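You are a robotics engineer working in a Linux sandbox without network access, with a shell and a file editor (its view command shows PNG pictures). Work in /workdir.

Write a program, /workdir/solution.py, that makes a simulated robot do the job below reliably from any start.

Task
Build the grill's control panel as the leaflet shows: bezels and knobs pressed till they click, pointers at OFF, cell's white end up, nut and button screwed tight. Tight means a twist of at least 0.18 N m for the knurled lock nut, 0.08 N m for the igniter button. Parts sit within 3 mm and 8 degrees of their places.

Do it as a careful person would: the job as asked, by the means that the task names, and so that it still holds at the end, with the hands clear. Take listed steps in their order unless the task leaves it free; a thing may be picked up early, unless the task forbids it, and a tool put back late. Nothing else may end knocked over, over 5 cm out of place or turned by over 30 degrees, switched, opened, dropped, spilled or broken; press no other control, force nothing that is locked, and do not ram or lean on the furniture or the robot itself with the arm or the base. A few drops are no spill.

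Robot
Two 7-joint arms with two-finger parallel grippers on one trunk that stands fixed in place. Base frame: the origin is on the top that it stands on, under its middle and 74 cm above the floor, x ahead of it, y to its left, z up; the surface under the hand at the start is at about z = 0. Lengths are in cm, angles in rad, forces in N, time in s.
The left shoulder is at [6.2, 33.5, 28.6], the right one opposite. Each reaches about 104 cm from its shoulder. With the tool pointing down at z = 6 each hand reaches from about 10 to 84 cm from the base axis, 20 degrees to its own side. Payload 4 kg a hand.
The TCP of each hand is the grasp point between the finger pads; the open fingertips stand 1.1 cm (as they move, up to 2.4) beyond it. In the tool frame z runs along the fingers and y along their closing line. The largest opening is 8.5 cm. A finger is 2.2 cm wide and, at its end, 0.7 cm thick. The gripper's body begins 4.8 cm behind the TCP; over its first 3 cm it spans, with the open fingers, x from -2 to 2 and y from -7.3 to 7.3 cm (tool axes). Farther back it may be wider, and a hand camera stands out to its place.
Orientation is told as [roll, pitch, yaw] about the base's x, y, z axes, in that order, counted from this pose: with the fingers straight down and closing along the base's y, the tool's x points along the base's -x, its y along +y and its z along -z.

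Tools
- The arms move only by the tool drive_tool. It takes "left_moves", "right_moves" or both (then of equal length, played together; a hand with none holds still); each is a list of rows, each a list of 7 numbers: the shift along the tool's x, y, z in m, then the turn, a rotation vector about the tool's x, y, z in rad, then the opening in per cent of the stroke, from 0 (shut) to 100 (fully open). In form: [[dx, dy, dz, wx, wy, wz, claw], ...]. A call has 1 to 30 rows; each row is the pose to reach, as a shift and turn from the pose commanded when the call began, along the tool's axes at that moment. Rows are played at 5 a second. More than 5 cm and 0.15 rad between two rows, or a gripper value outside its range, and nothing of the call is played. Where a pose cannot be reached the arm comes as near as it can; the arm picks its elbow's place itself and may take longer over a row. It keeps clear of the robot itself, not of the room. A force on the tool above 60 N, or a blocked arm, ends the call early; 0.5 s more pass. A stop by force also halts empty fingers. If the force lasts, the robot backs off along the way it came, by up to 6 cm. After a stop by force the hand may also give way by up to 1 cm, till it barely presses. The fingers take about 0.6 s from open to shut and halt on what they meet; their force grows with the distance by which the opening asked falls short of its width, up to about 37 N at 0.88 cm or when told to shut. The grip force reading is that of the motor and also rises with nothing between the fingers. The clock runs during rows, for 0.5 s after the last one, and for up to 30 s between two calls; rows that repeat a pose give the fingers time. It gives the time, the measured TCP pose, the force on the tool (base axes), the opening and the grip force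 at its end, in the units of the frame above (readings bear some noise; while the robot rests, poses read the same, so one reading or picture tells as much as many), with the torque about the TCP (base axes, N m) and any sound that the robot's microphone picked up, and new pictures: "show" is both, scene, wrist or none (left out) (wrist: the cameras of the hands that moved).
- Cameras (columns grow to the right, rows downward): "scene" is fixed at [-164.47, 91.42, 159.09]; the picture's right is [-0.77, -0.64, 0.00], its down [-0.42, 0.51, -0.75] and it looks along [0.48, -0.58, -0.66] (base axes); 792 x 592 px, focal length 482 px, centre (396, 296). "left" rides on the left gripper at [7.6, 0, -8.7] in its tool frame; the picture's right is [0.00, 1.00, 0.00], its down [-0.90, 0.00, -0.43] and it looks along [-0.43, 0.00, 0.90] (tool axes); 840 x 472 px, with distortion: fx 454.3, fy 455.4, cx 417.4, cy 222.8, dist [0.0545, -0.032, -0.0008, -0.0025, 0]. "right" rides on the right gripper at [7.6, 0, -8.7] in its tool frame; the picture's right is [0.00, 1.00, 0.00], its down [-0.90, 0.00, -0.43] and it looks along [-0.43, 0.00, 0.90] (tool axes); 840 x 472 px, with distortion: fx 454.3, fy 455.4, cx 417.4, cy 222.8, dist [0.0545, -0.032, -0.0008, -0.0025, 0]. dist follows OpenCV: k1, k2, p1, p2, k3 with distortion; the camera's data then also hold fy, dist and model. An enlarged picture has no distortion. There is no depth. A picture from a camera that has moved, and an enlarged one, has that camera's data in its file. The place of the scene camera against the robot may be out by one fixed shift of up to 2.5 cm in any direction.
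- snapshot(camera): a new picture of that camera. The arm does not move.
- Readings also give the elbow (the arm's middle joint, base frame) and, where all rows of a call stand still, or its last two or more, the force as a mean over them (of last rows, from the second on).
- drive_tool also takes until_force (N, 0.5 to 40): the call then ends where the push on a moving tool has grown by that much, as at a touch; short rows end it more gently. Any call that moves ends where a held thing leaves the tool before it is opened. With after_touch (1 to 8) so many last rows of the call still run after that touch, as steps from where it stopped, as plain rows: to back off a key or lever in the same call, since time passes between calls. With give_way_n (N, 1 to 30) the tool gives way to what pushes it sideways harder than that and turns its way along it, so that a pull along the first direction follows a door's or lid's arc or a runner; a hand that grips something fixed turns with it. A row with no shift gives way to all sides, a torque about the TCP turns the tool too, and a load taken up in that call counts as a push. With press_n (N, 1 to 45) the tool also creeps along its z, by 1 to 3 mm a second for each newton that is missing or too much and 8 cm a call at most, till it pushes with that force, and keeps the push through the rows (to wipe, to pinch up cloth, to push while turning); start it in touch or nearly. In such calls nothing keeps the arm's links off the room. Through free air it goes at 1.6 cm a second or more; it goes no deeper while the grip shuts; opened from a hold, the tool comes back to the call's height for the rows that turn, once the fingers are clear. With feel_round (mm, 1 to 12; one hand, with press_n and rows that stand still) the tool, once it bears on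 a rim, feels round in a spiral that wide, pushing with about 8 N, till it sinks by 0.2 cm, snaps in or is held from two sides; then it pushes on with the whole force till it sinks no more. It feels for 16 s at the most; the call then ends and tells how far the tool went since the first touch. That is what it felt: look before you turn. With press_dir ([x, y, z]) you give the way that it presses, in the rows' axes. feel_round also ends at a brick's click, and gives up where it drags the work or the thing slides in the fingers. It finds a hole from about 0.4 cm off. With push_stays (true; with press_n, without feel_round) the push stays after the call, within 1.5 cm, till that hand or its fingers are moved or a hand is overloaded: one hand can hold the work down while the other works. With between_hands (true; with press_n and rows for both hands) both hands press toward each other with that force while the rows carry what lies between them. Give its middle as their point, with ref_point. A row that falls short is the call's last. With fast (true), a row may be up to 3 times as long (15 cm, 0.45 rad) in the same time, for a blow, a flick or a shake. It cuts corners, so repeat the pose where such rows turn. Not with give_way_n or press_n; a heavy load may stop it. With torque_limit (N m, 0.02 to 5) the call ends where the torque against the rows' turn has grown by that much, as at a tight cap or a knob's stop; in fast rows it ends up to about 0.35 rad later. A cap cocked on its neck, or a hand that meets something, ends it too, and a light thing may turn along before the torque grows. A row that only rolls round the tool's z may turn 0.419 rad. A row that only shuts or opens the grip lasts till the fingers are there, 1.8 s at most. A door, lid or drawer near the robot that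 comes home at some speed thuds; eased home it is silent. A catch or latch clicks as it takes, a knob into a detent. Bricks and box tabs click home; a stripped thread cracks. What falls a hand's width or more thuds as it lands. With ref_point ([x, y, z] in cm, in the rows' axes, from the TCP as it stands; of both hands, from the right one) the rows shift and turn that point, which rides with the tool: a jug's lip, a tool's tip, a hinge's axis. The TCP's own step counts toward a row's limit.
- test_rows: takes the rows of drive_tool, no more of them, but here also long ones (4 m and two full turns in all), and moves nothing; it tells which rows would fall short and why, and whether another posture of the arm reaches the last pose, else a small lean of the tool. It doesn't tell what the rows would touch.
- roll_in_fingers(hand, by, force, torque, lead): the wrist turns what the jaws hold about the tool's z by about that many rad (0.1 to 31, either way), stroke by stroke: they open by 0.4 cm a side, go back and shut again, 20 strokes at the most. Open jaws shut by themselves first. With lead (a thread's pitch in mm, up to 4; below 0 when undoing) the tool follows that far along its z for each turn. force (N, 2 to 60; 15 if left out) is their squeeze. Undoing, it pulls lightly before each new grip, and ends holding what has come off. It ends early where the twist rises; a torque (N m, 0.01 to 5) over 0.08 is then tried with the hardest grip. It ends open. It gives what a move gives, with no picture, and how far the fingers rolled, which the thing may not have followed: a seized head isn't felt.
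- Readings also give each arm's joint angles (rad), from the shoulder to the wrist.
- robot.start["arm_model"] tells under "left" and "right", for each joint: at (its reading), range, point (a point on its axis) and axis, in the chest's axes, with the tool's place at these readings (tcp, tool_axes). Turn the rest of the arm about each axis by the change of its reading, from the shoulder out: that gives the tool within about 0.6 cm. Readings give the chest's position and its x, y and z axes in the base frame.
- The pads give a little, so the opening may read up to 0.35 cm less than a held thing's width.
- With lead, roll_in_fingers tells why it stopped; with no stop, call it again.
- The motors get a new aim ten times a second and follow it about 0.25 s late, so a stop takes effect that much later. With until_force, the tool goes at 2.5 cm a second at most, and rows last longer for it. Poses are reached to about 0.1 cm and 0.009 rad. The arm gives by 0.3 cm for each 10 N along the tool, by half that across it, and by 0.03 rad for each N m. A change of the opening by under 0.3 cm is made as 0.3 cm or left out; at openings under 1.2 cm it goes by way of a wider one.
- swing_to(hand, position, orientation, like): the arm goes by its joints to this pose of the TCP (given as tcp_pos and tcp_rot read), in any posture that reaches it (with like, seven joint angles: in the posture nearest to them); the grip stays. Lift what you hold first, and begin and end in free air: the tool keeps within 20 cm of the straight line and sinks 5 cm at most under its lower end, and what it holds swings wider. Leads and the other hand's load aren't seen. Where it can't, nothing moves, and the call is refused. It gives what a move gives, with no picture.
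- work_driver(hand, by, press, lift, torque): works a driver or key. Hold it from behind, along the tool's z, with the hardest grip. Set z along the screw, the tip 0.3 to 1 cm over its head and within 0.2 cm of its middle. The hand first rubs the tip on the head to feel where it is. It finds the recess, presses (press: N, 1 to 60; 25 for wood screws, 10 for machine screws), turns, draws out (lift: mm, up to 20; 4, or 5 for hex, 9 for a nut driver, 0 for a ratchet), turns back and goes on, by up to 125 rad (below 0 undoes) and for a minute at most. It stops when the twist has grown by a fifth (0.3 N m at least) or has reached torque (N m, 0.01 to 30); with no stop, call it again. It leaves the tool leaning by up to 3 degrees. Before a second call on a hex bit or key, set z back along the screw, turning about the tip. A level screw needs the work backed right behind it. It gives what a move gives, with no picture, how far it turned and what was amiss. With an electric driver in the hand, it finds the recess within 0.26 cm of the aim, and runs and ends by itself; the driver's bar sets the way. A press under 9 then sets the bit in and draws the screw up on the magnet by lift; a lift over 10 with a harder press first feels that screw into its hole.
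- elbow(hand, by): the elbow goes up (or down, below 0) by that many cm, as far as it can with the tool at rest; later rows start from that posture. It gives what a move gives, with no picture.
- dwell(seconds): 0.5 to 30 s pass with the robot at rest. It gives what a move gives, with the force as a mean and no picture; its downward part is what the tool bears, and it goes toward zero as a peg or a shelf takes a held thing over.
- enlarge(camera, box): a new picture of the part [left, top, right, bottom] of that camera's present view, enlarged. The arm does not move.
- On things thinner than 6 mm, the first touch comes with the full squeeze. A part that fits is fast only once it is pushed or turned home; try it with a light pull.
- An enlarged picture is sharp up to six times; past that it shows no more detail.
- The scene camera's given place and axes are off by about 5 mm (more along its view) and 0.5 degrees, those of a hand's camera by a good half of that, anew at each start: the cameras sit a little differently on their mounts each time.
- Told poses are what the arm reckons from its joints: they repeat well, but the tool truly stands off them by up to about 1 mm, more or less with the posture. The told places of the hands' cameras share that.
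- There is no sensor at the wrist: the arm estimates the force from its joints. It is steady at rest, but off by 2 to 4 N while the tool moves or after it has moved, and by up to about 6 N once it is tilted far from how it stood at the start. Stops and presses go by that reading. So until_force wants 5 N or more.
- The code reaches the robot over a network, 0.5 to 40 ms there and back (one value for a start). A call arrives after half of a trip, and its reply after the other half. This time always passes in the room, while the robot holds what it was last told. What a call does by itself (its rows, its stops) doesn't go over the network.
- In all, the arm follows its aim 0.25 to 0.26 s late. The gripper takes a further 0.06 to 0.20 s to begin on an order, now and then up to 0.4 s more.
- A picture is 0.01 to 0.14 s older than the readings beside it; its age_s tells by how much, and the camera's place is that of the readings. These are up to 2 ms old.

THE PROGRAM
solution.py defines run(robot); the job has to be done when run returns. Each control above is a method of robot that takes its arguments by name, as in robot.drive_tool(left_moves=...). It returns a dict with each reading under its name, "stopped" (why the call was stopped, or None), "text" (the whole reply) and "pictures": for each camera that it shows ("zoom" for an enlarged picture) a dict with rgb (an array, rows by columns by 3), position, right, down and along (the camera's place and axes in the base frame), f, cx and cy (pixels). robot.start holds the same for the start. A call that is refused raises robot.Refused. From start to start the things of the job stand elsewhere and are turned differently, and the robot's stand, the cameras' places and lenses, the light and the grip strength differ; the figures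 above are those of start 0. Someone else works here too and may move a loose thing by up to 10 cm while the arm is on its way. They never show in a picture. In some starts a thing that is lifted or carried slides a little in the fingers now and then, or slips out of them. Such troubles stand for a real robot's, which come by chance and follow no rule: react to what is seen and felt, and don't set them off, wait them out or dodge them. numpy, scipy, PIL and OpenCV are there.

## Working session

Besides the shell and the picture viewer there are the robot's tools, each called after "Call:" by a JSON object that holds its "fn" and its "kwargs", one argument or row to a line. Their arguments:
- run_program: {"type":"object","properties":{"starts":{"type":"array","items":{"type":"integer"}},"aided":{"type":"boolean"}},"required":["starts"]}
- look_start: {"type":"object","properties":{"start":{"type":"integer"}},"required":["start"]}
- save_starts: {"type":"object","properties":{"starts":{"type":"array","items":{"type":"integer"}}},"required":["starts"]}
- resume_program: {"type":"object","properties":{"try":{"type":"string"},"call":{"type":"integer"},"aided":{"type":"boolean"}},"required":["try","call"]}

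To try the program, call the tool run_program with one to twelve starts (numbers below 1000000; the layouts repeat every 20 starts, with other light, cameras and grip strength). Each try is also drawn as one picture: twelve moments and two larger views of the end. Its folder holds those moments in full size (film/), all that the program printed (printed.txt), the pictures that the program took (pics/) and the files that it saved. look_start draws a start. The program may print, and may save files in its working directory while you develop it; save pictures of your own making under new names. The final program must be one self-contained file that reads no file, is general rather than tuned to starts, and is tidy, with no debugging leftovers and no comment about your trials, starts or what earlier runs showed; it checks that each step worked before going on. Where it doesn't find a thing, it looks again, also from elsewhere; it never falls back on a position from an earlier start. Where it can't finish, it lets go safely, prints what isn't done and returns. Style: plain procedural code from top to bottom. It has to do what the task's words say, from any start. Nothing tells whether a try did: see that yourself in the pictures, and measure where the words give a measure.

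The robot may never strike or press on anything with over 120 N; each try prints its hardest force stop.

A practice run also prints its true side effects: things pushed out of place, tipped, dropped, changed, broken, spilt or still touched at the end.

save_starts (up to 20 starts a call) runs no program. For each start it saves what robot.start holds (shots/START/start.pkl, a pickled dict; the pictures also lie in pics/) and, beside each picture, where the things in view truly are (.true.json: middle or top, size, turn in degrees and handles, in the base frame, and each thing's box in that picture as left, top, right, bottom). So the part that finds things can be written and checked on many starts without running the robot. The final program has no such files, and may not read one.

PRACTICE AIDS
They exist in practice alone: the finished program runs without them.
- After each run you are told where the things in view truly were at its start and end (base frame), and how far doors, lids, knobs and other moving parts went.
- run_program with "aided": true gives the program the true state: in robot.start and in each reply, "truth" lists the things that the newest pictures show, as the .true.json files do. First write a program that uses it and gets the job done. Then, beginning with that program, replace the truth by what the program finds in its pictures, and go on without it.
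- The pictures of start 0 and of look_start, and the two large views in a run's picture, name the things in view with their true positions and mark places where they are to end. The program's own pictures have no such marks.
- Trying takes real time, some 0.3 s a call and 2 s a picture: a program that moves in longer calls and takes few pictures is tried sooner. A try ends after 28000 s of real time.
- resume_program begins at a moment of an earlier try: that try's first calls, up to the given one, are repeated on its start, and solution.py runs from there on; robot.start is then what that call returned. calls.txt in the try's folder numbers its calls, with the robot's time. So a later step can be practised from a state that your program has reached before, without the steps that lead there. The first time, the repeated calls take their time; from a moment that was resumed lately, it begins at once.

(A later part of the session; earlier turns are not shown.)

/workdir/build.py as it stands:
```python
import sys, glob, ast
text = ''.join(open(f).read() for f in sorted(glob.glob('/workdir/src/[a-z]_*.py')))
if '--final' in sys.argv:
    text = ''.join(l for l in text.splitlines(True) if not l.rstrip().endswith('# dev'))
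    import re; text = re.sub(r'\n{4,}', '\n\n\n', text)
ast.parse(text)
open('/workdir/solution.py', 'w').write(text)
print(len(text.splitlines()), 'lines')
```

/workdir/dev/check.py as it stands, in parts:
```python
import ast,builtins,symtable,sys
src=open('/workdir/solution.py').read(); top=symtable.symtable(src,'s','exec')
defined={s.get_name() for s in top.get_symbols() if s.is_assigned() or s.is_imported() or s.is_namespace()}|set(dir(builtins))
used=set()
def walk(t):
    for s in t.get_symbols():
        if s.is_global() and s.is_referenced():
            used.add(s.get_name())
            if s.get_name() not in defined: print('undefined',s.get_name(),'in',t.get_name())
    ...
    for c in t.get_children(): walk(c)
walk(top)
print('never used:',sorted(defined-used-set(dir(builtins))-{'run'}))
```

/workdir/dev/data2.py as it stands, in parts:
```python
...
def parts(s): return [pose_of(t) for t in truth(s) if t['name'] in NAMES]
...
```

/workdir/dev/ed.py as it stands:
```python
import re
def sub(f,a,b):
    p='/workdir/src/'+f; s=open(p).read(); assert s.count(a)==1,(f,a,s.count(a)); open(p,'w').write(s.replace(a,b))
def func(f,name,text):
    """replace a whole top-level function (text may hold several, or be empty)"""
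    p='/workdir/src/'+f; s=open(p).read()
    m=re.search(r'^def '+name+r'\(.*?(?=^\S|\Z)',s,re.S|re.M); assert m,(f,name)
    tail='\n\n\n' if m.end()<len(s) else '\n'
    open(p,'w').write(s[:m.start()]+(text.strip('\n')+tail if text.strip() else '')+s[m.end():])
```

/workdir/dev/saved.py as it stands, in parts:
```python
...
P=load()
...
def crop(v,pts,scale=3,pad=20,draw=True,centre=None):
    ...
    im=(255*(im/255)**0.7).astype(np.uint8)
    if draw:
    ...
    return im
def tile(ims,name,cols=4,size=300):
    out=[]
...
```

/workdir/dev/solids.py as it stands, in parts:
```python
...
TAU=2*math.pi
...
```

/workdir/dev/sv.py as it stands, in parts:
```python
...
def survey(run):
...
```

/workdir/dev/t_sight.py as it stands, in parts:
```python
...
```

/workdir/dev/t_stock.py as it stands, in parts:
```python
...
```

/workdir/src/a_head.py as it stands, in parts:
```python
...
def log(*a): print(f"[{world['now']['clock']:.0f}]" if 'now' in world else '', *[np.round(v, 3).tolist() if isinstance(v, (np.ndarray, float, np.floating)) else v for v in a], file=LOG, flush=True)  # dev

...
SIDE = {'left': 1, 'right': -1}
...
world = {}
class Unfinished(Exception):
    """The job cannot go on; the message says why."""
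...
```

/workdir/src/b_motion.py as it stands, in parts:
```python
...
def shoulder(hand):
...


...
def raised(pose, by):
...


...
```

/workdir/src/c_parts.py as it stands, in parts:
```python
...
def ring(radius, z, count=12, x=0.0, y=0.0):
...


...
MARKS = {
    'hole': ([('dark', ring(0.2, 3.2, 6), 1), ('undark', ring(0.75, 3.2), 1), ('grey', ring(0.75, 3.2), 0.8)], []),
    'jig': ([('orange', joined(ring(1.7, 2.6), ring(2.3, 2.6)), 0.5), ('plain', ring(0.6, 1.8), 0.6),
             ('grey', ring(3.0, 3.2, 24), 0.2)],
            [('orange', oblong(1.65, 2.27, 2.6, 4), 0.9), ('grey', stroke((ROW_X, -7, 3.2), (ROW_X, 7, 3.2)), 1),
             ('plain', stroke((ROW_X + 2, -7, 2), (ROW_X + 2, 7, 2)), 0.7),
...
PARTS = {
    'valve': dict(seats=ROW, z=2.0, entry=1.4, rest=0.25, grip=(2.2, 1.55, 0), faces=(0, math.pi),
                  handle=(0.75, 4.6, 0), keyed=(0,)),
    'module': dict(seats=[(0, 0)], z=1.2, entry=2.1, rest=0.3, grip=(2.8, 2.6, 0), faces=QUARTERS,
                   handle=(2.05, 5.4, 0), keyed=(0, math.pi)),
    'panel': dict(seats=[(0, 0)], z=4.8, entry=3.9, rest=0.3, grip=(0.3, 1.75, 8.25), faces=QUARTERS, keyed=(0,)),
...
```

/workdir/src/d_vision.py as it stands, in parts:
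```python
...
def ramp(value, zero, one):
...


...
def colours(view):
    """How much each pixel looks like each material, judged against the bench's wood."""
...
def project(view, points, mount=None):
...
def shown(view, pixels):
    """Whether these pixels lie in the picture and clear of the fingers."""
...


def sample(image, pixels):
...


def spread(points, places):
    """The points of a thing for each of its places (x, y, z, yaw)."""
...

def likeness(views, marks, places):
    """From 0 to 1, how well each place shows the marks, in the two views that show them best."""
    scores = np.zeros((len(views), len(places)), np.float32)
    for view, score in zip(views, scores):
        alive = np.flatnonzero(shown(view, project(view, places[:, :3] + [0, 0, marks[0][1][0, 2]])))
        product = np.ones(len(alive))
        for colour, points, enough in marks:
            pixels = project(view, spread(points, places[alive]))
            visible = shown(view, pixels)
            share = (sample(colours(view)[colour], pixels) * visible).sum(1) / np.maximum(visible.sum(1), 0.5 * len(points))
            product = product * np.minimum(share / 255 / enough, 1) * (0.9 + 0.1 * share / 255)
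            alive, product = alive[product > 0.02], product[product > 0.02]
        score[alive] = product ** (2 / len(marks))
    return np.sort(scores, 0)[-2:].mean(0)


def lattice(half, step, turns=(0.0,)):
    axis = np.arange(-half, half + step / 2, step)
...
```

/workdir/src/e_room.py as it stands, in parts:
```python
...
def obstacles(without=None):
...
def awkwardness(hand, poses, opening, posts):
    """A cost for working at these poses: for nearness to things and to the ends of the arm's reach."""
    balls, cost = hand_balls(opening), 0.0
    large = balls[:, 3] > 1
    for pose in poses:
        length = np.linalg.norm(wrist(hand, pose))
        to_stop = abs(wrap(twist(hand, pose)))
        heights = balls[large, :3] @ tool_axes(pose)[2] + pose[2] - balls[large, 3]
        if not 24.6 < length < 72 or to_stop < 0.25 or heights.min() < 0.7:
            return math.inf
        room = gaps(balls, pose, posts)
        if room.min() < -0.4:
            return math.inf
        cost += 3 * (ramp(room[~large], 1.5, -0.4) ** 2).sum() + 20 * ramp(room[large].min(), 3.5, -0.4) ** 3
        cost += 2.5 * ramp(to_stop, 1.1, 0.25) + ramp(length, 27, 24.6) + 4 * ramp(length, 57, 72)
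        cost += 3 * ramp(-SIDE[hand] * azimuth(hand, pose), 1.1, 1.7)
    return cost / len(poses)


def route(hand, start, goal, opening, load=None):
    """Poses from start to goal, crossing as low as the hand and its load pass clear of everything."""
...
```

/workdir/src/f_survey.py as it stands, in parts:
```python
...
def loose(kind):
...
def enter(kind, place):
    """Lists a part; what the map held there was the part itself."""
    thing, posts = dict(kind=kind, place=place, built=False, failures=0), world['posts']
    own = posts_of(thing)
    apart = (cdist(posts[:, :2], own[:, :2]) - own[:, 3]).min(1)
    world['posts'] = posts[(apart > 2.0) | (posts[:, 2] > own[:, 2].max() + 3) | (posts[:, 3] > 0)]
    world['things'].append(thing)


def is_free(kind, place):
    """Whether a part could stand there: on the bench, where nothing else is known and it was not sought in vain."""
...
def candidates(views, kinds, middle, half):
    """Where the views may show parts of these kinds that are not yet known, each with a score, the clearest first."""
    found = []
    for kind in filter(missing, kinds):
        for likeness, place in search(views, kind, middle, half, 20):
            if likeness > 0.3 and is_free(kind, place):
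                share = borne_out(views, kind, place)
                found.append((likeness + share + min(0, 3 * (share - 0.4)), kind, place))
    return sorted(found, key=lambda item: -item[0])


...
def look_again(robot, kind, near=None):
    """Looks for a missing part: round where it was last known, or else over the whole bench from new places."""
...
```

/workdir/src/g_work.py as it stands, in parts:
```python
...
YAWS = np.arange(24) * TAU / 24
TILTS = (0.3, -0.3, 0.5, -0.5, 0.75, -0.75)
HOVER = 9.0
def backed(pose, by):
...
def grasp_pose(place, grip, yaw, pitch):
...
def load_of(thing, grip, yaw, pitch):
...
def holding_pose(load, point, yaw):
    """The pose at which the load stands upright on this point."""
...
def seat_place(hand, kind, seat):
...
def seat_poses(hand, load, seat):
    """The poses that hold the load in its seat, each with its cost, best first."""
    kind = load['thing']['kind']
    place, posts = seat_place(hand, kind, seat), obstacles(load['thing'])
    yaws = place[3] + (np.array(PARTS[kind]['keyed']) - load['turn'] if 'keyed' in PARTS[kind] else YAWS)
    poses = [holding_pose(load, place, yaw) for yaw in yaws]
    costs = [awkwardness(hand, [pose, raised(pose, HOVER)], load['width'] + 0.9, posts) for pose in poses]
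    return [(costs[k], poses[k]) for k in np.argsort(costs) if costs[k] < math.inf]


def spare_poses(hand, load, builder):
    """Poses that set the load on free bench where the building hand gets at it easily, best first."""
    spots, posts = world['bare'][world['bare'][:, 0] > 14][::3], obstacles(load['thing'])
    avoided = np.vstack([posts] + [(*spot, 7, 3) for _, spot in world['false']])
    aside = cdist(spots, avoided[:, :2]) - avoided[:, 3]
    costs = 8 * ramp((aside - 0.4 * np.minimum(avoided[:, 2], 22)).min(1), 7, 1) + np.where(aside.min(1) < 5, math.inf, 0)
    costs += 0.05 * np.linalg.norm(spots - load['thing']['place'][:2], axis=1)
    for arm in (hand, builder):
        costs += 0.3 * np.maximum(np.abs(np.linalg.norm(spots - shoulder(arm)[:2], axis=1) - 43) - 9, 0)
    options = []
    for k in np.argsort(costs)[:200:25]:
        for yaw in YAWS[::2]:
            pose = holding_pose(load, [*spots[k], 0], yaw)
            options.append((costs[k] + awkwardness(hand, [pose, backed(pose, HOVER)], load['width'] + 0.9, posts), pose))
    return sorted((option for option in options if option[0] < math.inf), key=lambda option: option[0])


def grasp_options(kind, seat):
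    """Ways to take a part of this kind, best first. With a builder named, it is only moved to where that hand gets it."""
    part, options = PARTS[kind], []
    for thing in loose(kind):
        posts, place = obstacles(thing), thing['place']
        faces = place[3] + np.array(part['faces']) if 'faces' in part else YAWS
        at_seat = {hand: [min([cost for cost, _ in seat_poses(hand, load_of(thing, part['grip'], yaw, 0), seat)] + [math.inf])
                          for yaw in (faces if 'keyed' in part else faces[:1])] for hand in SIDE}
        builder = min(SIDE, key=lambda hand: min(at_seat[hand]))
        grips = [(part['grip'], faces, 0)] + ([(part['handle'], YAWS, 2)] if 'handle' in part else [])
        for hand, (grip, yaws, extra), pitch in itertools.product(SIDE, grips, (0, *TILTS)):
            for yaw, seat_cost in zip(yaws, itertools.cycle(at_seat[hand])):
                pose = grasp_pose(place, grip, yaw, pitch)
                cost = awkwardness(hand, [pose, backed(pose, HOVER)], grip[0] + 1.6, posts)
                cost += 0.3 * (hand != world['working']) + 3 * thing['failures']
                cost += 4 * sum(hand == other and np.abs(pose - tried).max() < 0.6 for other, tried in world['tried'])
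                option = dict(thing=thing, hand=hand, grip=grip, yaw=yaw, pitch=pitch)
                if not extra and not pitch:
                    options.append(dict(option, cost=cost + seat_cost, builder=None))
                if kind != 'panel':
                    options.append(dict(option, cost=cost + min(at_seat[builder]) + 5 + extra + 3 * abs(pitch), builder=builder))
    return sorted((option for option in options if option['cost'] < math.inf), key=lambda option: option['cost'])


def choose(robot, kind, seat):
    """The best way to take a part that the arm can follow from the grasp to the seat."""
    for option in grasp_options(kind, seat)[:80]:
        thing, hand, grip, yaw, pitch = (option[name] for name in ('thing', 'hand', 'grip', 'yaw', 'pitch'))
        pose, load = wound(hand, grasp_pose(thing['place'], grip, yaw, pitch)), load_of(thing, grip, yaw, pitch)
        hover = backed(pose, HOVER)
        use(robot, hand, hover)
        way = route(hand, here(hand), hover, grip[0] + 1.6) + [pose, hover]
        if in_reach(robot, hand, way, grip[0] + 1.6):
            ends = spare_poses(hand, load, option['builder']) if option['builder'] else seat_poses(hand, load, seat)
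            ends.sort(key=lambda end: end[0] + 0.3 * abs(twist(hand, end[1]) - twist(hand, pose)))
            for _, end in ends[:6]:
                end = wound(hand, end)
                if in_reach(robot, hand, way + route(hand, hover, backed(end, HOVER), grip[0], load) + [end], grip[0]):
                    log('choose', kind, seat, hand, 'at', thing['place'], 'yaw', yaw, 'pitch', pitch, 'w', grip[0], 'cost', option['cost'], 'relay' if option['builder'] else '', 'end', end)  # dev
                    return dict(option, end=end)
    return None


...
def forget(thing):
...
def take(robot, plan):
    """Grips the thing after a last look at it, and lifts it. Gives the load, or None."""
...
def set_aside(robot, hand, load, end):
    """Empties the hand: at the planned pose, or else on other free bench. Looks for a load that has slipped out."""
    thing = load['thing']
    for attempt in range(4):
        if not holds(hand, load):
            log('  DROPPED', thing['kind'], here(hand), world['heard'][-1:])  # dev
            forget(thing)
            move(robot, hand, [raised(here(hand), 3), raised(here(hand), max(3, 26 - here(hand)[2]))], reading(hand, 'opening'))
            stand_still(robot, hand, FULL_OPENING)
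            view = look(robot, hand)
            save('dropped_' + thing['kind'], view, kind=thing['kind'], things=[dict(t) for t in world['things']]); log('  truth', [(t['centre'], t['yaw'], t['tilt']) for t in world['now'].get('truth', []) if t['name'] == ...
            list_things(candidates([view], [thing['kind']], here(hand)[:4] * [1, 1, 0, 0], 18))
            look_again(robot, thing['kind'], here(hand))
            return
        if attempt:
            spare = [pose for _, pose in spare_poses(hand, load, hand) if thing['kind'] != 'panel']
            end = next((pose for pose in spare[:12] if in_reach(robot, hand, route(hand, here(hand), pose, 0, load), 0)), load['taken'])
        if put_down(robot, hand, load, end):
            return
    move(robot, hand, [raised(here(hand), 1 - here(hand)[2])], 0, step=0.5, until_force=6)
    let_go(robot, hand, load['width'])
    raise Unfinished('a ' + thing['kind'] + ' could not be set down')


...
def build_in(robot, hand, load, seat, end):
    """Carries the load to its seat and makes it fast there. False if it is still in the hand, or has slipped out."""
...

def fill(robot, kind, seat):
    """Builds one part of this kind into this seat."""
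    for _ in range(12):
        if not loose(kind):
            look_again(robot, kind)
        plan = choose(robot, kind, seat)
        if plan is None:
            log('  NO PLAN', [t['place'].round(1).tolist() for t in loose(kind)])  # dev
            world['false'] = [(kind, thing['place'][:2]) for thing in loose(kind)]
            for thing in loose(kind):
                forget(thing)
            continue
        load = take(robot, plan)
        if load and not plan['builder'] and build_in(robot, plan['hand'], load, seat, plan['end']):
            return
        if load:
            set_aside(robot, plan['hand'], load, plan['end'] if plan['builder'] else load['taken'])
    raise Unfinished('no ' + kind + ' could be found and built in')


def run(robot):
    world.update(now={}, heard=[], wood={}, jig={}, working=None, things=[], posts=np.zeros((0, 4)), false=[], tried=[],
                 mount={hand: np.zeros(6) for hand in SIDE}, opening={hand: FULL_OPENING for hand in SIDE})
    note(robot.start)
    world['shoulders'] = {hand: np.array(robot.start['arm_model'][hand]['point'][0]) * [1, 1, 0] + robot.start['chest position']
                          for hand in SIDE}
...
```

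```bash
cd /workdir && cat > /tmp/k3.py <<'E'
import sys; sys.path.insert(0,'/workdir/dev')
from sv import *
from saved import crop,tile
V,T=survey('021_start9'); t=[q for q in T if q[0]=='knob' and q[1]<10][0]; pl=np.array([t[1],t[2],0,t[3]]); print(pl); ims=[]
for v in V:
    if P['shown'](v,P['project'](v,P['spread'](P['ring'](2,2,6),pl))).all():
        ims.append(crop(v,P['spread'](P['ring'](2.2,3.2,8),pl),scale=4,pad=25,draw=False))
        print([round(float(P['likeness']([v],[m],pl[None])[0])**.5,2) for m in sum(P['MARKS']['knob'],[])],P['fit_place'](v,'knob',pl,0.5))
tile(ims,'/tmp/t.png',cols=5,size=240)
print([(round(s,2),p.round(1).tolist()) for s,p in P['search'](V,'knob',(32,-16,0),62,20)][:8])
print([(round(s,2),p.round(1).tolist()) for s,p in P['search'](V,'knob',pl,6,3)])
E
python3 /tmp/k3.py
```

```text
[  5.8        -45.           0.           3.21140582]
[0.99, 0.91, 1.0, 1.0] (0.45955538749694824, array([ 5.79587359e+00, -4.51245842e+01, -8.18914688e-09, -3.10855577e+00]))
[(0.95, [22.2, -55.6, 0.0, 3.0]), (0.95, [33.3, -60.1, 0.0, 4.3]), (0.95, [29.5, -18.2, 0.0, 2.9]), (0.93, [29.5, -13.9, 0.0, 2.9]), (0.91, [26.1, -16.3, 0.0, 4.1]), (0.91, [-4.1, 17.0, 0.0, 3.7]), (0.91, [-4.1, 13.3, 0.0, 3.1]), (0.91, [-4.0, 9.9, 0.0, 4.7])]
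[(0.48, [6.0, -45.0, 0.0, 3.2]), (0.45, [5.4, -45.8, 0.0, 2.4]), (0.1, [8.3, -44.3, 0.0, 1.9])]
```

View /tmp/t.png

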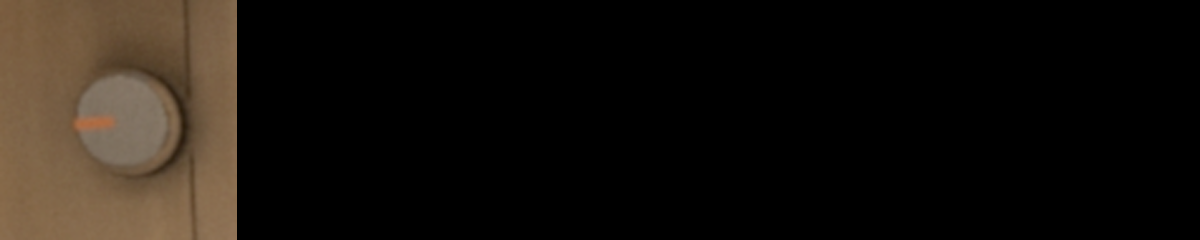

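```bash
cd /workdir && cat > /tmp/k4.py <<'E'
import sys; sys.path.insert(0,'/workdir/dev')
from sv import *
V,T=survey('021_start9')
for v in V: print(v['hand'],v['tool'].round(2))
for x in range(60,-10,-5):
    print('%3d'%x,''.join('%2d'%sum(P['shown'](v,P['project'](v,P['spread'](P['ring'](2,2,6),[x,y,0,0]))).all() for v in V) for y in range(75,-80,-5)))
A=np.array([q[1:3] for s in range(20) for q in data2.parts(s)]); print(A.min(0),A.max(0)); print(A[A[:,0]<9].round().tolist()); print(A[np.abs(A[:,1])>56].round().tolist())
E
python3 /tmp/k4.py
```

```text
left [20.03 61.89 39.96  1.57  0.15  0.  ]
left [20.09 52.04 39.95  1.57  0.3  -0.  ]
left [19.95 39.89 39.9   1.58  0.44  0.  ]
left [22.03 23.95 39.96  1.57  0.44 -0.  ]
left [23.99  7.87 40.08  1.57  0.45  0.  ]
right [ 19.9  -62.03  39.89  -1.57   0.15   0.  ]
right [ 19.96 -51.79  39.94  -1.57   0.3    0.  ]
right [ 19.96 -39.98  40.06  -1.57   0.45   0.  ]
right [ 21.97 -23.98  39.93  -1.57   0.45  -0.  ]
right [24.02 -8.01 39.96 -1.58  0.45 -0.  ]
left [49.04 59.97 36.98  1.57  0.15  0.  ]
left [53.   47.93 36.92  1.57  0.3  -0.  ]
left [54.07 35.85 37.01  1.57  0.44 -0.  ]
left [54.04 20.95 37.04  1.57  0.45  0.  ]
left [54.06  5.89 37.    1.57  0.45  0.  ]
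right [ 48.99 -59.92  36.9   -1.58   0.15  -0.  ]
right [ 52.91 -47.98  36.9   -1.57   0.3   -0.  ]
right [ 53.95 -36.02  36.97  -1.57   0.44   0.  ]
right [ 53.93 -20.93  36.94  -1.57   0.44   0.  ]
right [54.05 -6.01 37.03 -1.57  0.45  0.  ]
 60  2 3 3 2 4 4 3 4 4 3 5 5 6 5 6 8 6 5 7 5 5 3 4 5 3 4 4 3 3 3 3
 55  2 3 3 3 5 5 3 5 5 3 5 5 6 5 6 8 6 5 7 5 5 3 5 5 3 4 5 3 3 3 3
 50  2 3 3 3 5 5 3 5 5 3 5 5 6 5 6 8 6 5 7 5 5 3 5 5 3 4 5 3 3 3 3
 45  3 3 3 3 5 5 3 5 5 3 5 5 6 5 6 8 6 5 7 5 5 3 5 5 3 4 5 3 3 3 3
 40  2 2 2 2 4 4 2 3 4 2 3 4 5 4 6 8 6 4 6 4 3 2 4 3 2 3 4 2 2 2 2
 35  1 2 2 2 3 4 2 3 4 2 4 5 6 5 6 8 6 5 7 5 4 2 4 3 2 3 3 2 2 2 1
 30  2 3 3 4 4 5 4 4 5 3 4 5 6 5 6 8 6 5 7 5 4 3 5 4 4 4 4 4 3 3 2
 25  2 3 3 4 4 5 4 4 5 3 4 5 7 5 6 8 6 5 7 5 4 3 5 4 4 4 4 4 3 3 2
 20  2 3 3 4 4 5 4 4 5 3 4 5 7 5 6 8 6 5 6 5 4 3 5 4 4 4 4 4 3 3 2
 15  2 3 3 4 4 5 4 4 5 3 4 5 7 5 6 7 5 4 4 4 3 2 3 3 4 4 4 4 3 3 2
 10  2 3 3 4 3 3 3 3 3 2 2 2 3 3 3 4 3 2 2 2 2 2 3 3 3 2 3 3 3 3 2
  5  1 1 1 1 2 2 1 2 2 1 2 2 3 2 3 4 3 2 2 2 2 1 2 2 1 1 2 1 1 1 1
  0  1 1 1 1 2 1 1 2 2 1 2 2 3 2 3 4 3 2 2 2 2 1 2 2 1 1 2 1 1 1 1
 -5  1 1 1 1 2 1 1 2 2 1 2 2 2 2 3 4 3 2 2 2 2 1 2 2 1 1 2 1 1 1 1
[ -2.8 -72.4] [67.67970349 62.8       ]
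[[8.0, 23.0], [8.0, -11.0], [8.0, -46.0], [7.0, 18.0], [6.0, -17.0], [4.0, 9.0], [9.0, -0.0], [6.0, -45.0], [8.0, 22.0], [5.0, -18.0], [-3.0, -52.0], [5.0, -64.0], [5.0, 9.0], [4.0, -13.0], [2.0, -23.0]]
[[46.0, 61.0], [12.0, -72.0], [28.0, -61.0], [22.0, -72.0], [38.0, -60.0], [36.0, -67.0], [58.0, -65.0], [33.0, -60.0], [42.0, -60.0], [37.0, 57.0], [43.0, 62.0], [36.0, 63.0], [5.0, -64.0], [16.0, -57.0], [22.0, -68.0], [23.0, -57.0], [32.0, -72.0], [34.0, -58.0], [46.0, -70.0], [59.0, -72.0]]
```

```bash
cd /workdir && cat > /tmp/e.py <<'E'
import sys; sys.path.insert(0,'/workdir/dev')
from ed import *
func('d_vision.py','likeness','''
def likeness(views, marks, places):
    """From 0 to 1, how well each place shows the marks, in the two views that show them best."""
    scores, seen = np.zeros((len(views), len(places)), np.float32), np.zeros(len(places))
    for view, score in zip(views, scores):
        alive = np.flatnonzero(shown(view, project(view, places[:, :3] + [0, 0, marks[0][1][0, 2]])))
        seen[alive] += 1
        product = np.ones(len(alive))
        for colour, points, enough in marks:
            pixels = project(view, spread(points, places[alive]))
            visible = shown(view, pixels)
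            share = (sample(colours(view)[colour], pixels) * visible).sum(1) / np.maximum(visible.sum(1), 0.5 * len(points))
            product = product * np.minimum(share / 255 / enough, 1) * (0.9 + 0.1 * share / 255)
            alive, product = alive[product > 0.02], product[product > 0.02]
        score[alive] = product ** (2 / len(marks))
    return np.sort(scores, 0)[-2:].sum(0) / np.where(seen > 1, 2, 1.2 if len(views) > 1 else 1)
''')
func('d_vision.py','search','''
def search(views, kind, middle, half, count, allowed=lambda place: True):
    """The likeliest places of a kind of thing in a square round middle, best first, each with its likeness."""
    round_marks, turned_marks = MARKS[kind]
    places = lattice(half, 0.3) + [*middle[:3], 0.0]
    scores = np.concatenate([likeness(views, round_marks, some) for some in np.array_split(places, len(places) // 20000 + 1)])
    places, scores = places[scores > 0.1], scores[scores > 0.1]
    steps = [(lattice(0.9, 0.3, np.arange(0, TAU, 0.07)), 1.0), (lattice(0.3, 0.1, np.arange(-4, 5) * 0.03), 0.98)]
    found = []
    while len(found) < count and scores.any():
        place = places[scores.argmax()]
        scores[np.linalg.norm(places[:, :2] - place[:2], axis=1) < 2.5] = 0
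        if allowed(place):
            for shifts, share in steps if turned_marks else [(lattice(0.6, 0.1), 0.98)]:
                near = likeness(views, round_marks + turned_marks, place + shifts)
                place = place + (shifts[near.argmax()] if share == 1 else shifts[near >= share * near.max()].mean(0))
            found.append((float(near.max()), place))
    return sorted(found, key=lambda item: -item[0])
''')
sub('f_survey.py',"""        for likeness, place in search(views, kind, middle, half, 20):
            if likeness > 0.3 and is_free(kind, place):
""","""        for likeness, place in search(views, kind, middle, half, 20, lambda place: is_free(kind, place)):
            if likeness > 0.3:
""")
sub('g_work.py',"""def spare_poses(hand, load, builder):""","""def ways_round(kind):
    \"\"\"The tool's yaws against a part at which it can be taken for building in.\"\"\"
    return np.array(PARTS[kind].get('faces', YAWS))


def seat_costs(kind, seat):
    \"\"\"For each hand, what the seat costs with the part held each way round.\"\"\"
    turns = ways_round(kind)
    loads = [load_of(dict(kind=kind, place=np.zeros(4)), PARTS[kind]['grip'], turn, 0) for turn in turns]
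    return {hand: np.resize([min([cost for cost, _ in seat_poses(hand, load, seat)] + [math.inf])
                             for load in (loads if 'keyed' in PARTS[kind] else loads[:1])], len(turns)) for hand in SIDE}


def grasp_cost(hand, pose, width, posts):
    return awkwardness(hand, [pose, backed(pose, HOVER)], width + 1.6, posts)


def spare_poses(hand, load, builder):""")
func('g_work.py','spare_poses','''
def spare_poses(hand, load):
    """Poses that set the load on free bench from where it is easily built in, each with its cost, best first."""
    thing, at_seat = load['thing'], world['seat costs']
    spots, posts, grip = world['bare'][world['bare'][:, 0] > 8][::3], obstacles(thing), PARTS[thing['kind']]['grip']
    avoided = np.vstack([posts] + [(*spot, 7, 3) for _, spot in world['false']])
    aside = cdist(spots, avoided[:, :2]) - avoided[:, 3]
    costs = 8 * ramp((aside - 0.4 * np.minimum(avoided[:, 2], 22)).min(1), 7, 1) + np.where(aside.min(1) < 4, math.inf, 0)
    costs += 0.05 * np.linalg.norm(spots - thing['place'][:2], axis=1)
    stretch = {arm: 0.4 * np.maximum(np.abs(np.linalg.norm(spots - shoulder(arm)[:2], axis=1) - 43) - 12, 0) for arm in SIDE}
    order = costs + stretch[hand] + np.min([stretch[arm] + at_seat[arm].min() for arm in SIDE], 0)
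    options = []
    for _ in range(14):
        k = order.argmin()
        order[np.linalg.norm(spots - spots[k], axis=1) < 4] = math.inf
        again = {arm: np.array([grasp_cost(arm, grasp_pose([*spots[k], 0, 0], grip, yaw, 0), grip[0], posts) for yaw in YAWS])
                 for arm in SIDE}
        for yaw in YAWS:
            pose = holding_pose(load, [*spots[k], 0], yaw)
            index = np.round((yaw + load['turn'] + ways_round(thing['kind'])) / YAWS[1]).astype(int) % len(YAWS)
            later = min((again[arm][index] + at_seat[arm]).min() for arm in SIDE)
            options.append((costs[k] + grasp_cost(hand, pose, load['width'], posts) + min(later, 30), pose))
    return sorted((option for option in options if option[0] < math.inf), key=lambda option: option[0])
''')
func('g_work.py','grasp_options','''
def grasp_options(kind):
    """Ways to take a part of this kind, best first. In a relay it is only moved to where it is easier to take."""
    part, at_seat, options = PARTS[kind], world['seat costs'], []
    for thing in loose(kind):
        posts, place = obstacles(thing), thing['place']
        grips = [(part['grip'], place[3] + ways_round(kind), 0)] + ([(part['handle'], YAWS, 2)] if 'handle' in part else [])
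        for hand, (grip, yaws, extra), pitch in itertools.product(SIDE, grips, (0, *TILTS)):
            for yaw, seat_cost in zip(yaws, itertools.cycle(at_seat[hand])):
                pose = grasp_pose(place, grip, yaw, pitch)
                cost = grasp_cost(hand, pose, grip[0], posts) + 0.3 * (hand != world['working']) + 3 * thing['failures']
                cost += 4 * sum(hand == other and np.abs(pose - tried).max() < 0.6 for other, tried in world['tried'])
                option = dict(thing=thing, hand=hand, grip=grip, yaw=yaw, pitch=pitch)
                if not extra and not pitch:
                    options.append(dict(option, cost=cost + seat_cost, relay=False))
                if kind != 'panel':
                    cost += min(at_seat[arm].min() for arm in SIDE) + 5 + 6 * thing['relays'] + extra + 3 * abs(pitch)
                    options.append(dict(option, cost=cost, relay=True))
    return sorted((option for option in options if option['cost'] < math.inf), key=lambda option: option['cost'])
''')
sub('g_work.py',"""    for option in grasp_options(kind, seat)[:80]:""","""    world['seat costs'] = seat_costs(kind, seat)
    for option in grasp_options(kind)[:80]:""")
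sub('g_work.py',"ends = spare_poses(hand, load, option['builder']) if option['builder'] else","ends = spare_poses(hand, load) if option['relay'] else")
sub('g_work.py',"'relay' if option['builder'] else ''","'relay' if option['relay'] else ''")
sub('g_work.py',"spare_poses(hand, load, hand) if","spare_poses(hand, load) if")
sub('f_survey.py',"built=False, failures=0)","built=False, failures=0, relays=0)")
func('g_work.py','fill','''
def fill(robot, kind, seat):
    """Builds one part of this kind into this seat."""
    searches = 0
    for _ in range(12):
        if not loose(kind):
            if searches == 2:
                break
            searches += 1
            look_again(robot, kind)
        plan = choose(robot, kind, seat)
        if plan is None:
            log('  NO PLAN', [t['place'].round(1).tolist() for t in loose(kind)])  # dev
            world['false'] = [(kind, thing['place'][:2]) for thing in loose(kind)]
            for thing in loose(kind):
                forget(thing)
            continue
        load = take(robot, plan)
        if load and not plan['relay'] and build_in(robot, plan['hand'], load, seat, plan['end']):
            return
        if load:
            plan['thing']['relays'] += plan['relay']
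            set_aside(robot, plan['hand'], load, plan['end'] if plan['relay'] else load['taken'])
    raise Unfinished('no ' + kind + ' could be found and built in')
''')
E
python3 /tmp/e.py; python3 build.py; export OMP_NUM_THREADS=1 OPENBLAS_NUM_THREADS=1; (python3 dev/t_stock.py 021_start{1,2,3,5} 019_start{4,6} > /tmp/a.txt 2>&1 &  python3 dev/t_stock.py 021_start{8,9,14,17} 019_start{7,1} > /tmp/b.txt 2>&1; wait); cat /tmp/a.txt /tmp/b.txt
```

```text
1451 lines
021_start1 45s 422 MB 17 wrong [] low true [(1.44, 'valve'), (1.49, 'valve')] high false [(0.73, 'nut'), (0.91, 'nut')]
021_start2 44s 422 MB 17 wrong [] low true [(1.35, 'knob'), (1.43, 'knob')] high false [(0.81, 'nut'), (0.92, 'nut')]
021_start3 45s 434 MB 17 wrong [] low true [(0.31, 'valve'), (0.38, 'valve')] high false [(0.88, 'cell'), (0.95, 'nut')]
021_start5 44s 434 MB 17 wrong [] low true [(1.12, 'knob'), (1.32, 'bezel')] high false [(0.66, 'nut'), (0.97, 'nut')]
019_start4 44s 437 MB 17 wrong [] low true [(0.57, 'valve'), (1.41, 'valve')] high false [(0.89, 'nut'), (1.09, 'nut')]
019_start6 45s 437 MB 17 wrong [] low true [(1.35, 'valve'), (1.4, 'valve')] high false [(0.29, 'nut'), (0.9, 'nut')]
021_start8 45s 422 MB 17 wrong [] low true [(0.3, 'valve'), (1.37, 'bezel')] high false [(0.71, 'knob'), (0.79, 'nut')]
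021_start9 45s 422 MB 16 wrong [] low true [(1.38, 'valve'), (1.44, 'valve')] high false [(0.88, 'nut'), (0.91, 'nut')]
021_start14 44s 425 MB 17 wrong [] low true [(0.64, 'module'), (1.47, 'valve')] high false [(0.67, 'nut'), (0.83, 'nut')]
021_start17 45s 428 MB 17 wrong [] low true [(1.4, 'knob'), (1.47, 'bezel')] high false [(0.51, 'valve'), (0.63, 'nut')]
019_start7 45s 435 MB 17 wrong [] low true [(1.24, 'cell'), (1.31, 'valve')] high false [(0.65, 'nut'), (0.88, 'nut')]
019_start1 45s 435 MB 17 wrong [] low true [(1.47, 'valve'), (1.49, 'valve')] high false [(0.65, 'nut'), (0.75, 'nut')]
```

```bash
cd /workdir && cat > /tmp/k3.py <<'E'
import sys; sys.path.insert(0,'/workdir/dev')
from sv import *
import resource,tracemalloc,os
os.chdir('/tmp')
mem=lambda t:print(t,resource.getrusage(0).ru_maxrss//1024)
mem('import')
V,T=survey('021_start9'); t=[q for q in T if q[0]=='knob' and q[1]<10][0]; pl=np.array([t[1],t[2],0,t[3]]); mem('views')
print([bool(P['shown'](v,P['project'](v,pl[:3]+[0,0,3.2]))) for v in V].count(True))
print([(round(s,2),p.round(1).tolist()) for s,p in P['search'](V,'knob',(32,-16,0),62,20,lambda p:P['is_free']('knob',p))]); mem('search')
print(P['borne_out'](V,'knob',pl))
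for v in V: P['softened'](v)
mem('soft'); P['map_bench'](V,P['world']['jig']['left']); mem('map')
E
python3 /tmp/k3.py
```

```text
import 93
views 135
2
[(0.95, [22.2, -55.6, 0.0, 3.0]), (0.95, [33.3, -60.1, 0.0, 4.3]), (0.91, [-4.1, 17.0, 0.0, 3.7]), (0.91, [-4.1, 13.3, 0.0, 3.1]), (0.91, [-4.0, 9.9, 0.0, 4.7]), (0.9, [-4.2, -10.7, 0.0, 4.2]), (0.9, [-4.2, -17.1, 0.0, 3.2]), (0.89, [-4.2, -56.2, 0.0, 1.6]), (0.89, [-4.3, 41.9, 0.0, 4.2]), (0.89, [-4.2, -59.5, 0.0, 2.7]), (0.89, [-4.2, -8.4, 0.0, 2.1]), (0.89, [27.9, 44.4, 0.0, 4.1]), (0.89, [-4.2, -14.2, 0.0, 4.2]), (0.89, [-4.2, -53.1, 0.0, 2.1]), (0.88, [-4.2, -42.7, 0.0, 2.6]), (0.78, [41.7, -59.3, 0.0, 4.9]), (0.6, [41.0, -10.2, 0.0, 4.2]), (0.6, [39.9, -17.1, 0.0, 4.7]), (0.53, [41.6, 5.1, 0.0, 4.6]), (0.43, [8.3, 0.8, 0.0, 3.7])]
search 257
0.45955538749694824
soft 321
map 414
```

```bash
cd /workdir && cat > /tmp/e.py <<'E'
import sys; sys.path.insert(0,'/workdir/dev')
from ed import *
func('d_vision.py','likeness','''
def likeness(views, marks, places):
    """From 0 to 1, how well each place shows the marks, in the two views that show them best."""
    scores, whole = np.zeros((len(views), len(places)), np.float32), np.zeros(len(places))
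    for view, score in zip(views, scores):
        alive = np.flatnonzero(shown(view, project(view, places[:, :3] + [0, 0, marks[0][1][0, 2]])))
        whole[alive] += shown(view, project(view, spread(ring(2, 2, 4), places[alive]))).all(1)
        product = np.ones(len(alive))
        for colour, points, enough in marks:
            pixels = project(view, spread(points, places[alive]))
            visible = shown(view, pixels)
            share = (sample(colours(view)[colour], pixels) * visible).sum(1) / np.maximum(visible.sum(1), 0.5 * len(points))
            product = product * np.minimum(share / 255 / enough, 1) * (0.9 + 0.1 * share / 255)
            alive, product = alive[product > 0.02], product[product > 0.02]
        score[alive] = product ** (2 / len(marks))
    return np.maximum(np.sort(scores, 0)[-2:].mean(0), 0.8 * scores.max(0) * (whole == 1))
''')
sub('f_survey.py',"search(views, kind, middle, half, 20, lambda","search(views, kind, middle, half, 24, lambda")
E
python3 /tmp/e.py; python3 build.py; export OMP_NUM_THREADS=1 OPENBLAS_NUM_THREADS=1; (python3 dev/t_stock.py 021_start{2,5} > /tmp/a.txt 2>&1 &  python3 dev/t_stock.py 021_start{9,17} > /tmp/b.txt 2>&1; wait); cat /tmp/a.txt /tmp/b.txt
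cat > /tmp/r.py <<'E'
import sys,pickle,time; sys.path.insert(0,'/workdir/dev')
from saved import P,np
for run in sys.argv[1:]:
    W=P['world']; W.update(pickle.load(open(f'/tmp/world_{run}.pkl','rb'))); print(run)
    for kind,part in P['PARTS'].items():
        for seat in part['seats']:
            for it in range(4):
                t=time.time(); W['seat costs']=P['seat_costs'](kind,seat); O=P['grasp_options'](kind)
                if not O: print(kind,seat,'NONE'); break
                o=O[0]; th=o['thing']
                if o['relay']:
                    l=P['load_of'](th,o['grip'],o['yaw'],o['pitch']); c,e=P['spare_poses'](o['hand'],l)[0]
                    print(' ',kind,seat,'relay',o['hand'],th['place'][:2].round(),round(o['cost'],1),o['pitch'],'->',e.round(1),round(c,1),'%.1fs'%(time.time()-t))
                    th['place']=np.array([*(e[:3]+P['tool_axes'](e)@l['at'])[:2],0,e[3]+l['turn']]); th['relays']+=1
                else:
                    if o['cost']>5: print(' ',kind,seat,o['hand'],th['place'][:2].round(),round(o['cost'],1))
                    th['place']=P['seat_place'](o['hand'],kind,seat); th['built']=True; W['working']=o['hand']; break
E
python3 /tmp/r.py 021_start17 021_start14 021_start9
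```

```text
1451 lines
021_start2 47s 415 MB 17 wrong [] low true [(1.35, 'knob'), (1.43, 'knob')] high false [(0.81, 'nut'), (0.92, 'nut')]
021_start5 48s 423 MB 17 wrong [] low true [(1.12, 'knob'), (1.32, 'bezel')] high false [(0.66, 'nut'), (0.97, 'nut')]
021_start9 48s 420 MB 16 wrong [] low true [(1.38, 'valve'), (1.44, 'valve')] high false [(0.88, 'nut'), (0.91, 'nut')]
021_start17 48s 422 MB 17 wrong [] low true [(1.4, 'knob'), (1.47, 'bezel')] high false [(0.63, 'nut'), (0.76, 'nut')]
021_start17
  valve (2.9, 18.5) relay left [30. 36.] 14.0 0 -> [15.   6.   4.   2.1  0. ] 15.9 1.3s
  valve (2.9, 18.5) right [15.  6.] 9.8
  valve (2.9, 8.5) left [45. 54.] 5.3
  valve (2.9, -8.5) relay left [25. 44.] 5.9 -0.3 -> [48.  48.6  4.2  1.6 -0.3] 1.2 1.0s
  valve (2.9, -18.5) relay left [14. 26.] 14.8 -0.5 -> [48.8 45.3  4.3  1.3 -0.5] 9.1 0.8s
  valve (2.9, -18.5) left [49. 46.] 7.0
  knob (2.9, -8.5) left [  1. -23.] 6.5
  knob (2.9, -18.5) relay right [ 15. -35.] 7.7 -0.75 -> [ 37.7 -36.6   3.6   3.7  -0.8] 1.1 1.2s
021_start14
  valve (2.9, 18.5) left [49. 10.] 7.2
  valve (2.9, -8.5) relay left [5. 9.] 10.8 -0.3 -> [45.4 27.8  7.3  2.6 -0.3] 4.5 1.0s
  valve (2.9, -18.5) relay left [12. 27.] 20.3 -0.5 -> [44.5 27.5  7.3  0.8 -0.5] 13.2 0.7s
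  valve (2.9, -18.5) left [45. 28.] 11.5
  cell (0, 0) relay left [18. 31.] 12.8 -0.5 -> [43.5 26.5  6.5  0.8 -0.5] 7.3 1.0s
  cell (0, 0) left [44. 27.] 5.9
  button (0, 0) relay left [25. 23.] 8.1 -0.3 -> [35.9  8.6  3.   1.3 -0.3] 3.1 1.3s
  bezel (2.9, -8.5) relay right [ -3. -52.] 8.4 -0.3 -> [ 36.1 -11.7   2.7   4.2  -0.3] 5.3 1.7s
bezel (2.9, -18.5) NONE
  knob (2.9, -8.5) relay right [ 51. -54.] 7.6 0 -> [ 37.  -12.    3.4   2.1   0. ] 4.8 1.6s
knob (2.9, -18.5) NONE
021_start9
  valve (2.9, 18.5) left [42. 26.] 6.8
  valve (2.9, -18.5) relay left [4. 9.] 15.8 -0.5 -> [17.5 -9.5  7.3  3.9 -0.5] 8.4 1.0s
  valve (2.9, -18.5) right [ 17. -10.] 7.2
  module (0, 0) relay right [ 9. -0.] 8.2 -0.3 -> [ 16.4 -11.1   8.1   2.9  -0.3] 1.2 0.8s
  cell (0, 0) left [51. 23.] 5.2
  bezel (2.9, -18.5) relay right [ 22. -48.] 6.3 -0.3 -> [ 13.7 -64.    2.7   0.   -0.3] 1.3 1.1s
knob (2.9, -18.5) NONE
```

```bash
cd /workdir && cat > /tmp/e.py <<'E'
import sys; sys.path.insert(0,'/workdir/dev')
from ed import *
sub('e_room.py',"24.6 < length < 72 or","24.6 < length < 72.6 or")
sub('g_work.py',"[pose, raised(pose, HOVER)], load['width'] + 0.9, posts) for pose in poses]","[pose, raised(pose, above)], load['width'] + 0.9, posts) for pose in poses]")
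sub('g_work.py',"place, posts = seat_place(hand, kind, seat), obstacles(load['thing'])","place, posts, above = seat_place(hand, kind, seat), obstacles(load['thing']), PARTS[kind]['entry'] + 4")
sub('g_work.py',"route(hand, hover, backed(end, HOVER), grip[0], load) + [end]","route(hand, hover, raised(end, PARTS[kind]['entry'] + 4), grip[0], load) + [end]")
E
python3 /tmp/e.py; python3 /tmp/r.py 021_start14 | tail -8; sed -i 's/^for v in V: P.*$//; s/^mem(.soft.*$//' /tmp/k3.py; python3 /tmp/k3.py | cut -c1-900
```

```text
  cell (0, 0) left [44. 27.] 5.9
  button (0, 0) relay left [25. 23.] 8.1 -0.3 -> [35.9  8.6  3.   1.3 -0.3] 3.1 1.1s
  bezel (2.9, -8.5) relay right [ -3. -52.] 8.3 -0.3 -> [ 36.1 -11.7   2.7   4.2  -0.3] 5.2 1.4s
  bezel (2.9, -18.5) relay right [ 23. -47.] 11.5 -0.3 -> [ 36.1 -11.7   2.7   4.2  -0.3] 7.1 1.3s
  bezel (2.9, -18.5) left [ 36. -12.] 5.3
  knob (2.9, -8.5) relay right [ 51. -54.] 7.4 0 -> [ 37.  -12.    3.4   2.1   0. ] 4.7 1.4s
  knob (2.9, -18.5) relay right [ 14. -48.] 11.5 -0.3 -> [ 36.  -12.4   3.7   1.6  -0.3] 7.2 1.1s
  knob (2.9, -18.5) left [ 36. -12.] 5.1
import 93
views 135
2
[(0.95, [22.2, -55.6, 0.0, 3.0]), (0.95, [33.3, -60.1, 0.0, 4.3]), (0.91, [-4.1, 17.0, 0.0, 3.7]), (0.91, [-4.1, 13.3, 0.0, 3.1]), (0.91, [-4.0, 9.9, 0.0, 4.7]), (0.9, [-4.2, -10.7, 0.0, 4.2]), (0.9, [-4.2, -17.1, 0.0, 3.2]), (0.89, [-4.2, -56.2, 0.0, 1.6]), (0.89, [-4.3, 41.9, 0.0, 4.2]), (0.89, [-4.2, -59.5, 0.0, 2.7]), (0.89, [-4.2, -8.4, 0.0, 2.1]), (0.89, [27.9, 44.4, 0.0, 4.1]), (0.89, [-4.2, -14.2, 0.0, 4.2]), (0.89, [-4.2, -53.1, 0.0, 2.1]), (0.88, [-4.2, -42.7, 0.0, 2.6]), (0.78, [41.7, -59.3, 0.0, 4.9]), (0.6, [41.0, -10.2, 0.0, 4.2]), (0.6, [39.9, -17.1, 0.0, 4.7]), (0.53, [41.6, 5.1, 0.0, 4.6]), (0.43, [8.3, 0.8, 0.0, 3.7])]
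search 257
0.45955538749694824
```

```bash
cd /workdir && cat > /tmp/k3.py <<'E'
import sys; sys.path.insert(0,'/workdir/dev')
from sv import *
from saved import crop,tile
V,T=survey('021_start9'); pl=np.array([5.8,-45.1,0,3.2]); ims=[]
for v in V:
    if P['shown'](v,P['project'](v,pl[:3]+[0,0,3.2])):
        print(v['tool'].round(1),P['shown'](v,P['project'](v,P['spread'](P['ring'](2,2,4),pl))),P['likeness']([v],P['MARKS']['knob'][0],pl[None]))
        ims.append(crop(v,P['spread'](P['ring'](2.2,3.2,8),pl),scale=2,pad=60))
tile(ims,'/tmp/t.png',cols=2,size=300)
E
python3 /tmp/k3.py
```

```text
[ 20.  -51.8  39.9  -1.6   0.3   0. ] [ True  True  True  True] [0.93032736]
[ 20.  -40.   40.1  -1.6   0.4   0. ] [False  True  True  True] [0.]
```

View /tmp/t.png

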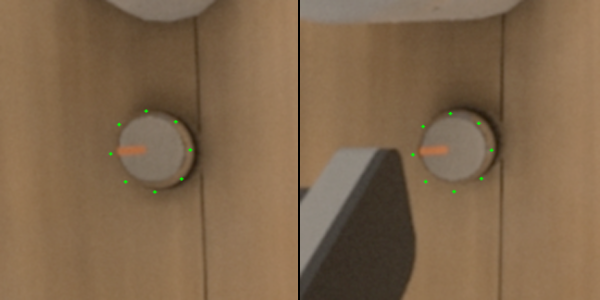

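```bash
cd /workdir && cat > /tmp/e.py <<'E'
import sys; sys.path.insert(0,'/workdir/dev')
from ed import *
sub('f_survey.py',"search(views, kind, middle, half, 24, lambda","search(views, kind, middle, half, 45, lambda")
sub('d_vision.py',"places[scores > 0.1], scores[scores > 0.1]","places[scores > 0.25], scores[scores > 0.25]")
E
python3 /tmp/e.py; python3 build.py; export OMP_NUM_THREADS=1 OPENBLAS_NUM_THREADS=1; (python3 dev/t_stock.py 021_start{2,5,14} > /tmp/a.txt 2>&1 &  python3 dev/t_stock.py 021_start{9,17,8} > /tmp/b.txt 2>&1; wait); cat /tmp/a.txt /tmp/b.txt; python3 dev/check.py | grep -v "unused" | head; python3 dev/t_sight.py '021*' 2>&1 | tail -12 | cut -c1-200
```

```text
1451 lines
021_start2 61s 420 MB 17 wrong [] low true [(1.35, 'knob'), (1.43, 'knob')] high false [(0.81, 'nut'), (0.92, 'nut')]
021_start5 63s 427 MB 17 wrong [] low true [(1.12, 'knob'), (1.13, 'knob')] high false [(0.66, 'nut'), (0.97, 'nut')]
021_start14 64s 431 MB 17 wrong [] low true [(0.64, 'module'), (1.47, 'valve')] high false [(0.67, 'nut'), (0.83, 'nut')]
021_start9 64s 421 MB 17 wrong [] low true [(1.08, 'knob'), (1.22, 'knob')] high false [(0.88, 'nut'), (0.91, 'nut')]
021_start17 62s 437 MB 17 wrong [] low true [(1.4, 'knob'), (1.47, 'bezel')] high false [(0.63, 'nut'), (0.76, 'nut')]
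021_start8 66s 437 MB 17 wrong [] low true [(1.37, 'bezel'), (1.43, 'valve')] high false [(0.71, 'knob'), (0.79, 'nut')]
never used: ['json', 'os', 'time']
nut 7 rms [0.037 0.055 0.    0.   ] min like/share/ptr [1.   0.69 0.  ] med [1.   0.74 0.  ] 0.12s
cell 5 rms [0.086 0.059 0.    0.   ] min like/share/ptr [0.89 0.68 0.  ] med [0.99 0.74 0.  ] 0.08s
   021_start2/v028_sight_button.pkl there False found False [0.   0.16]
   021_start9/v030_sight_button.pkl there False found True [1.   0.74]
button 5 rms [0.052 0.043 0.05  0.   ] min like/share/ptr [1.   0.73 0.  ] med [1.   0.75 0.  ] 0.12s
bezel 24 rms [0.06  0.058 0.05  0.   ] min like/share/ptr [0.9  0.36 0.  ] med [1.  0.5 0. ] 0.11s
   021_start1/v054_sight_knob.pkl there False found False [0. 0.]
   021_start9/v050_sight_knob.pkl there False found False [0.68 0.  ]
   021_start9/v051_sight_knob.pkl there False found False [0.74 0.17]
   021_start9/v052_sight_knob.pkl there False found False [0.83 0.  ]
   021_start9/v053_sight_knob.pkl there False found False [0.81 0.  ]
knob 27 rms [0.059 0.074 0.    0.009] min like/share/ptr [0.75 0.52 0.49] med [0.95 0.67 0.69] 0.16s
```

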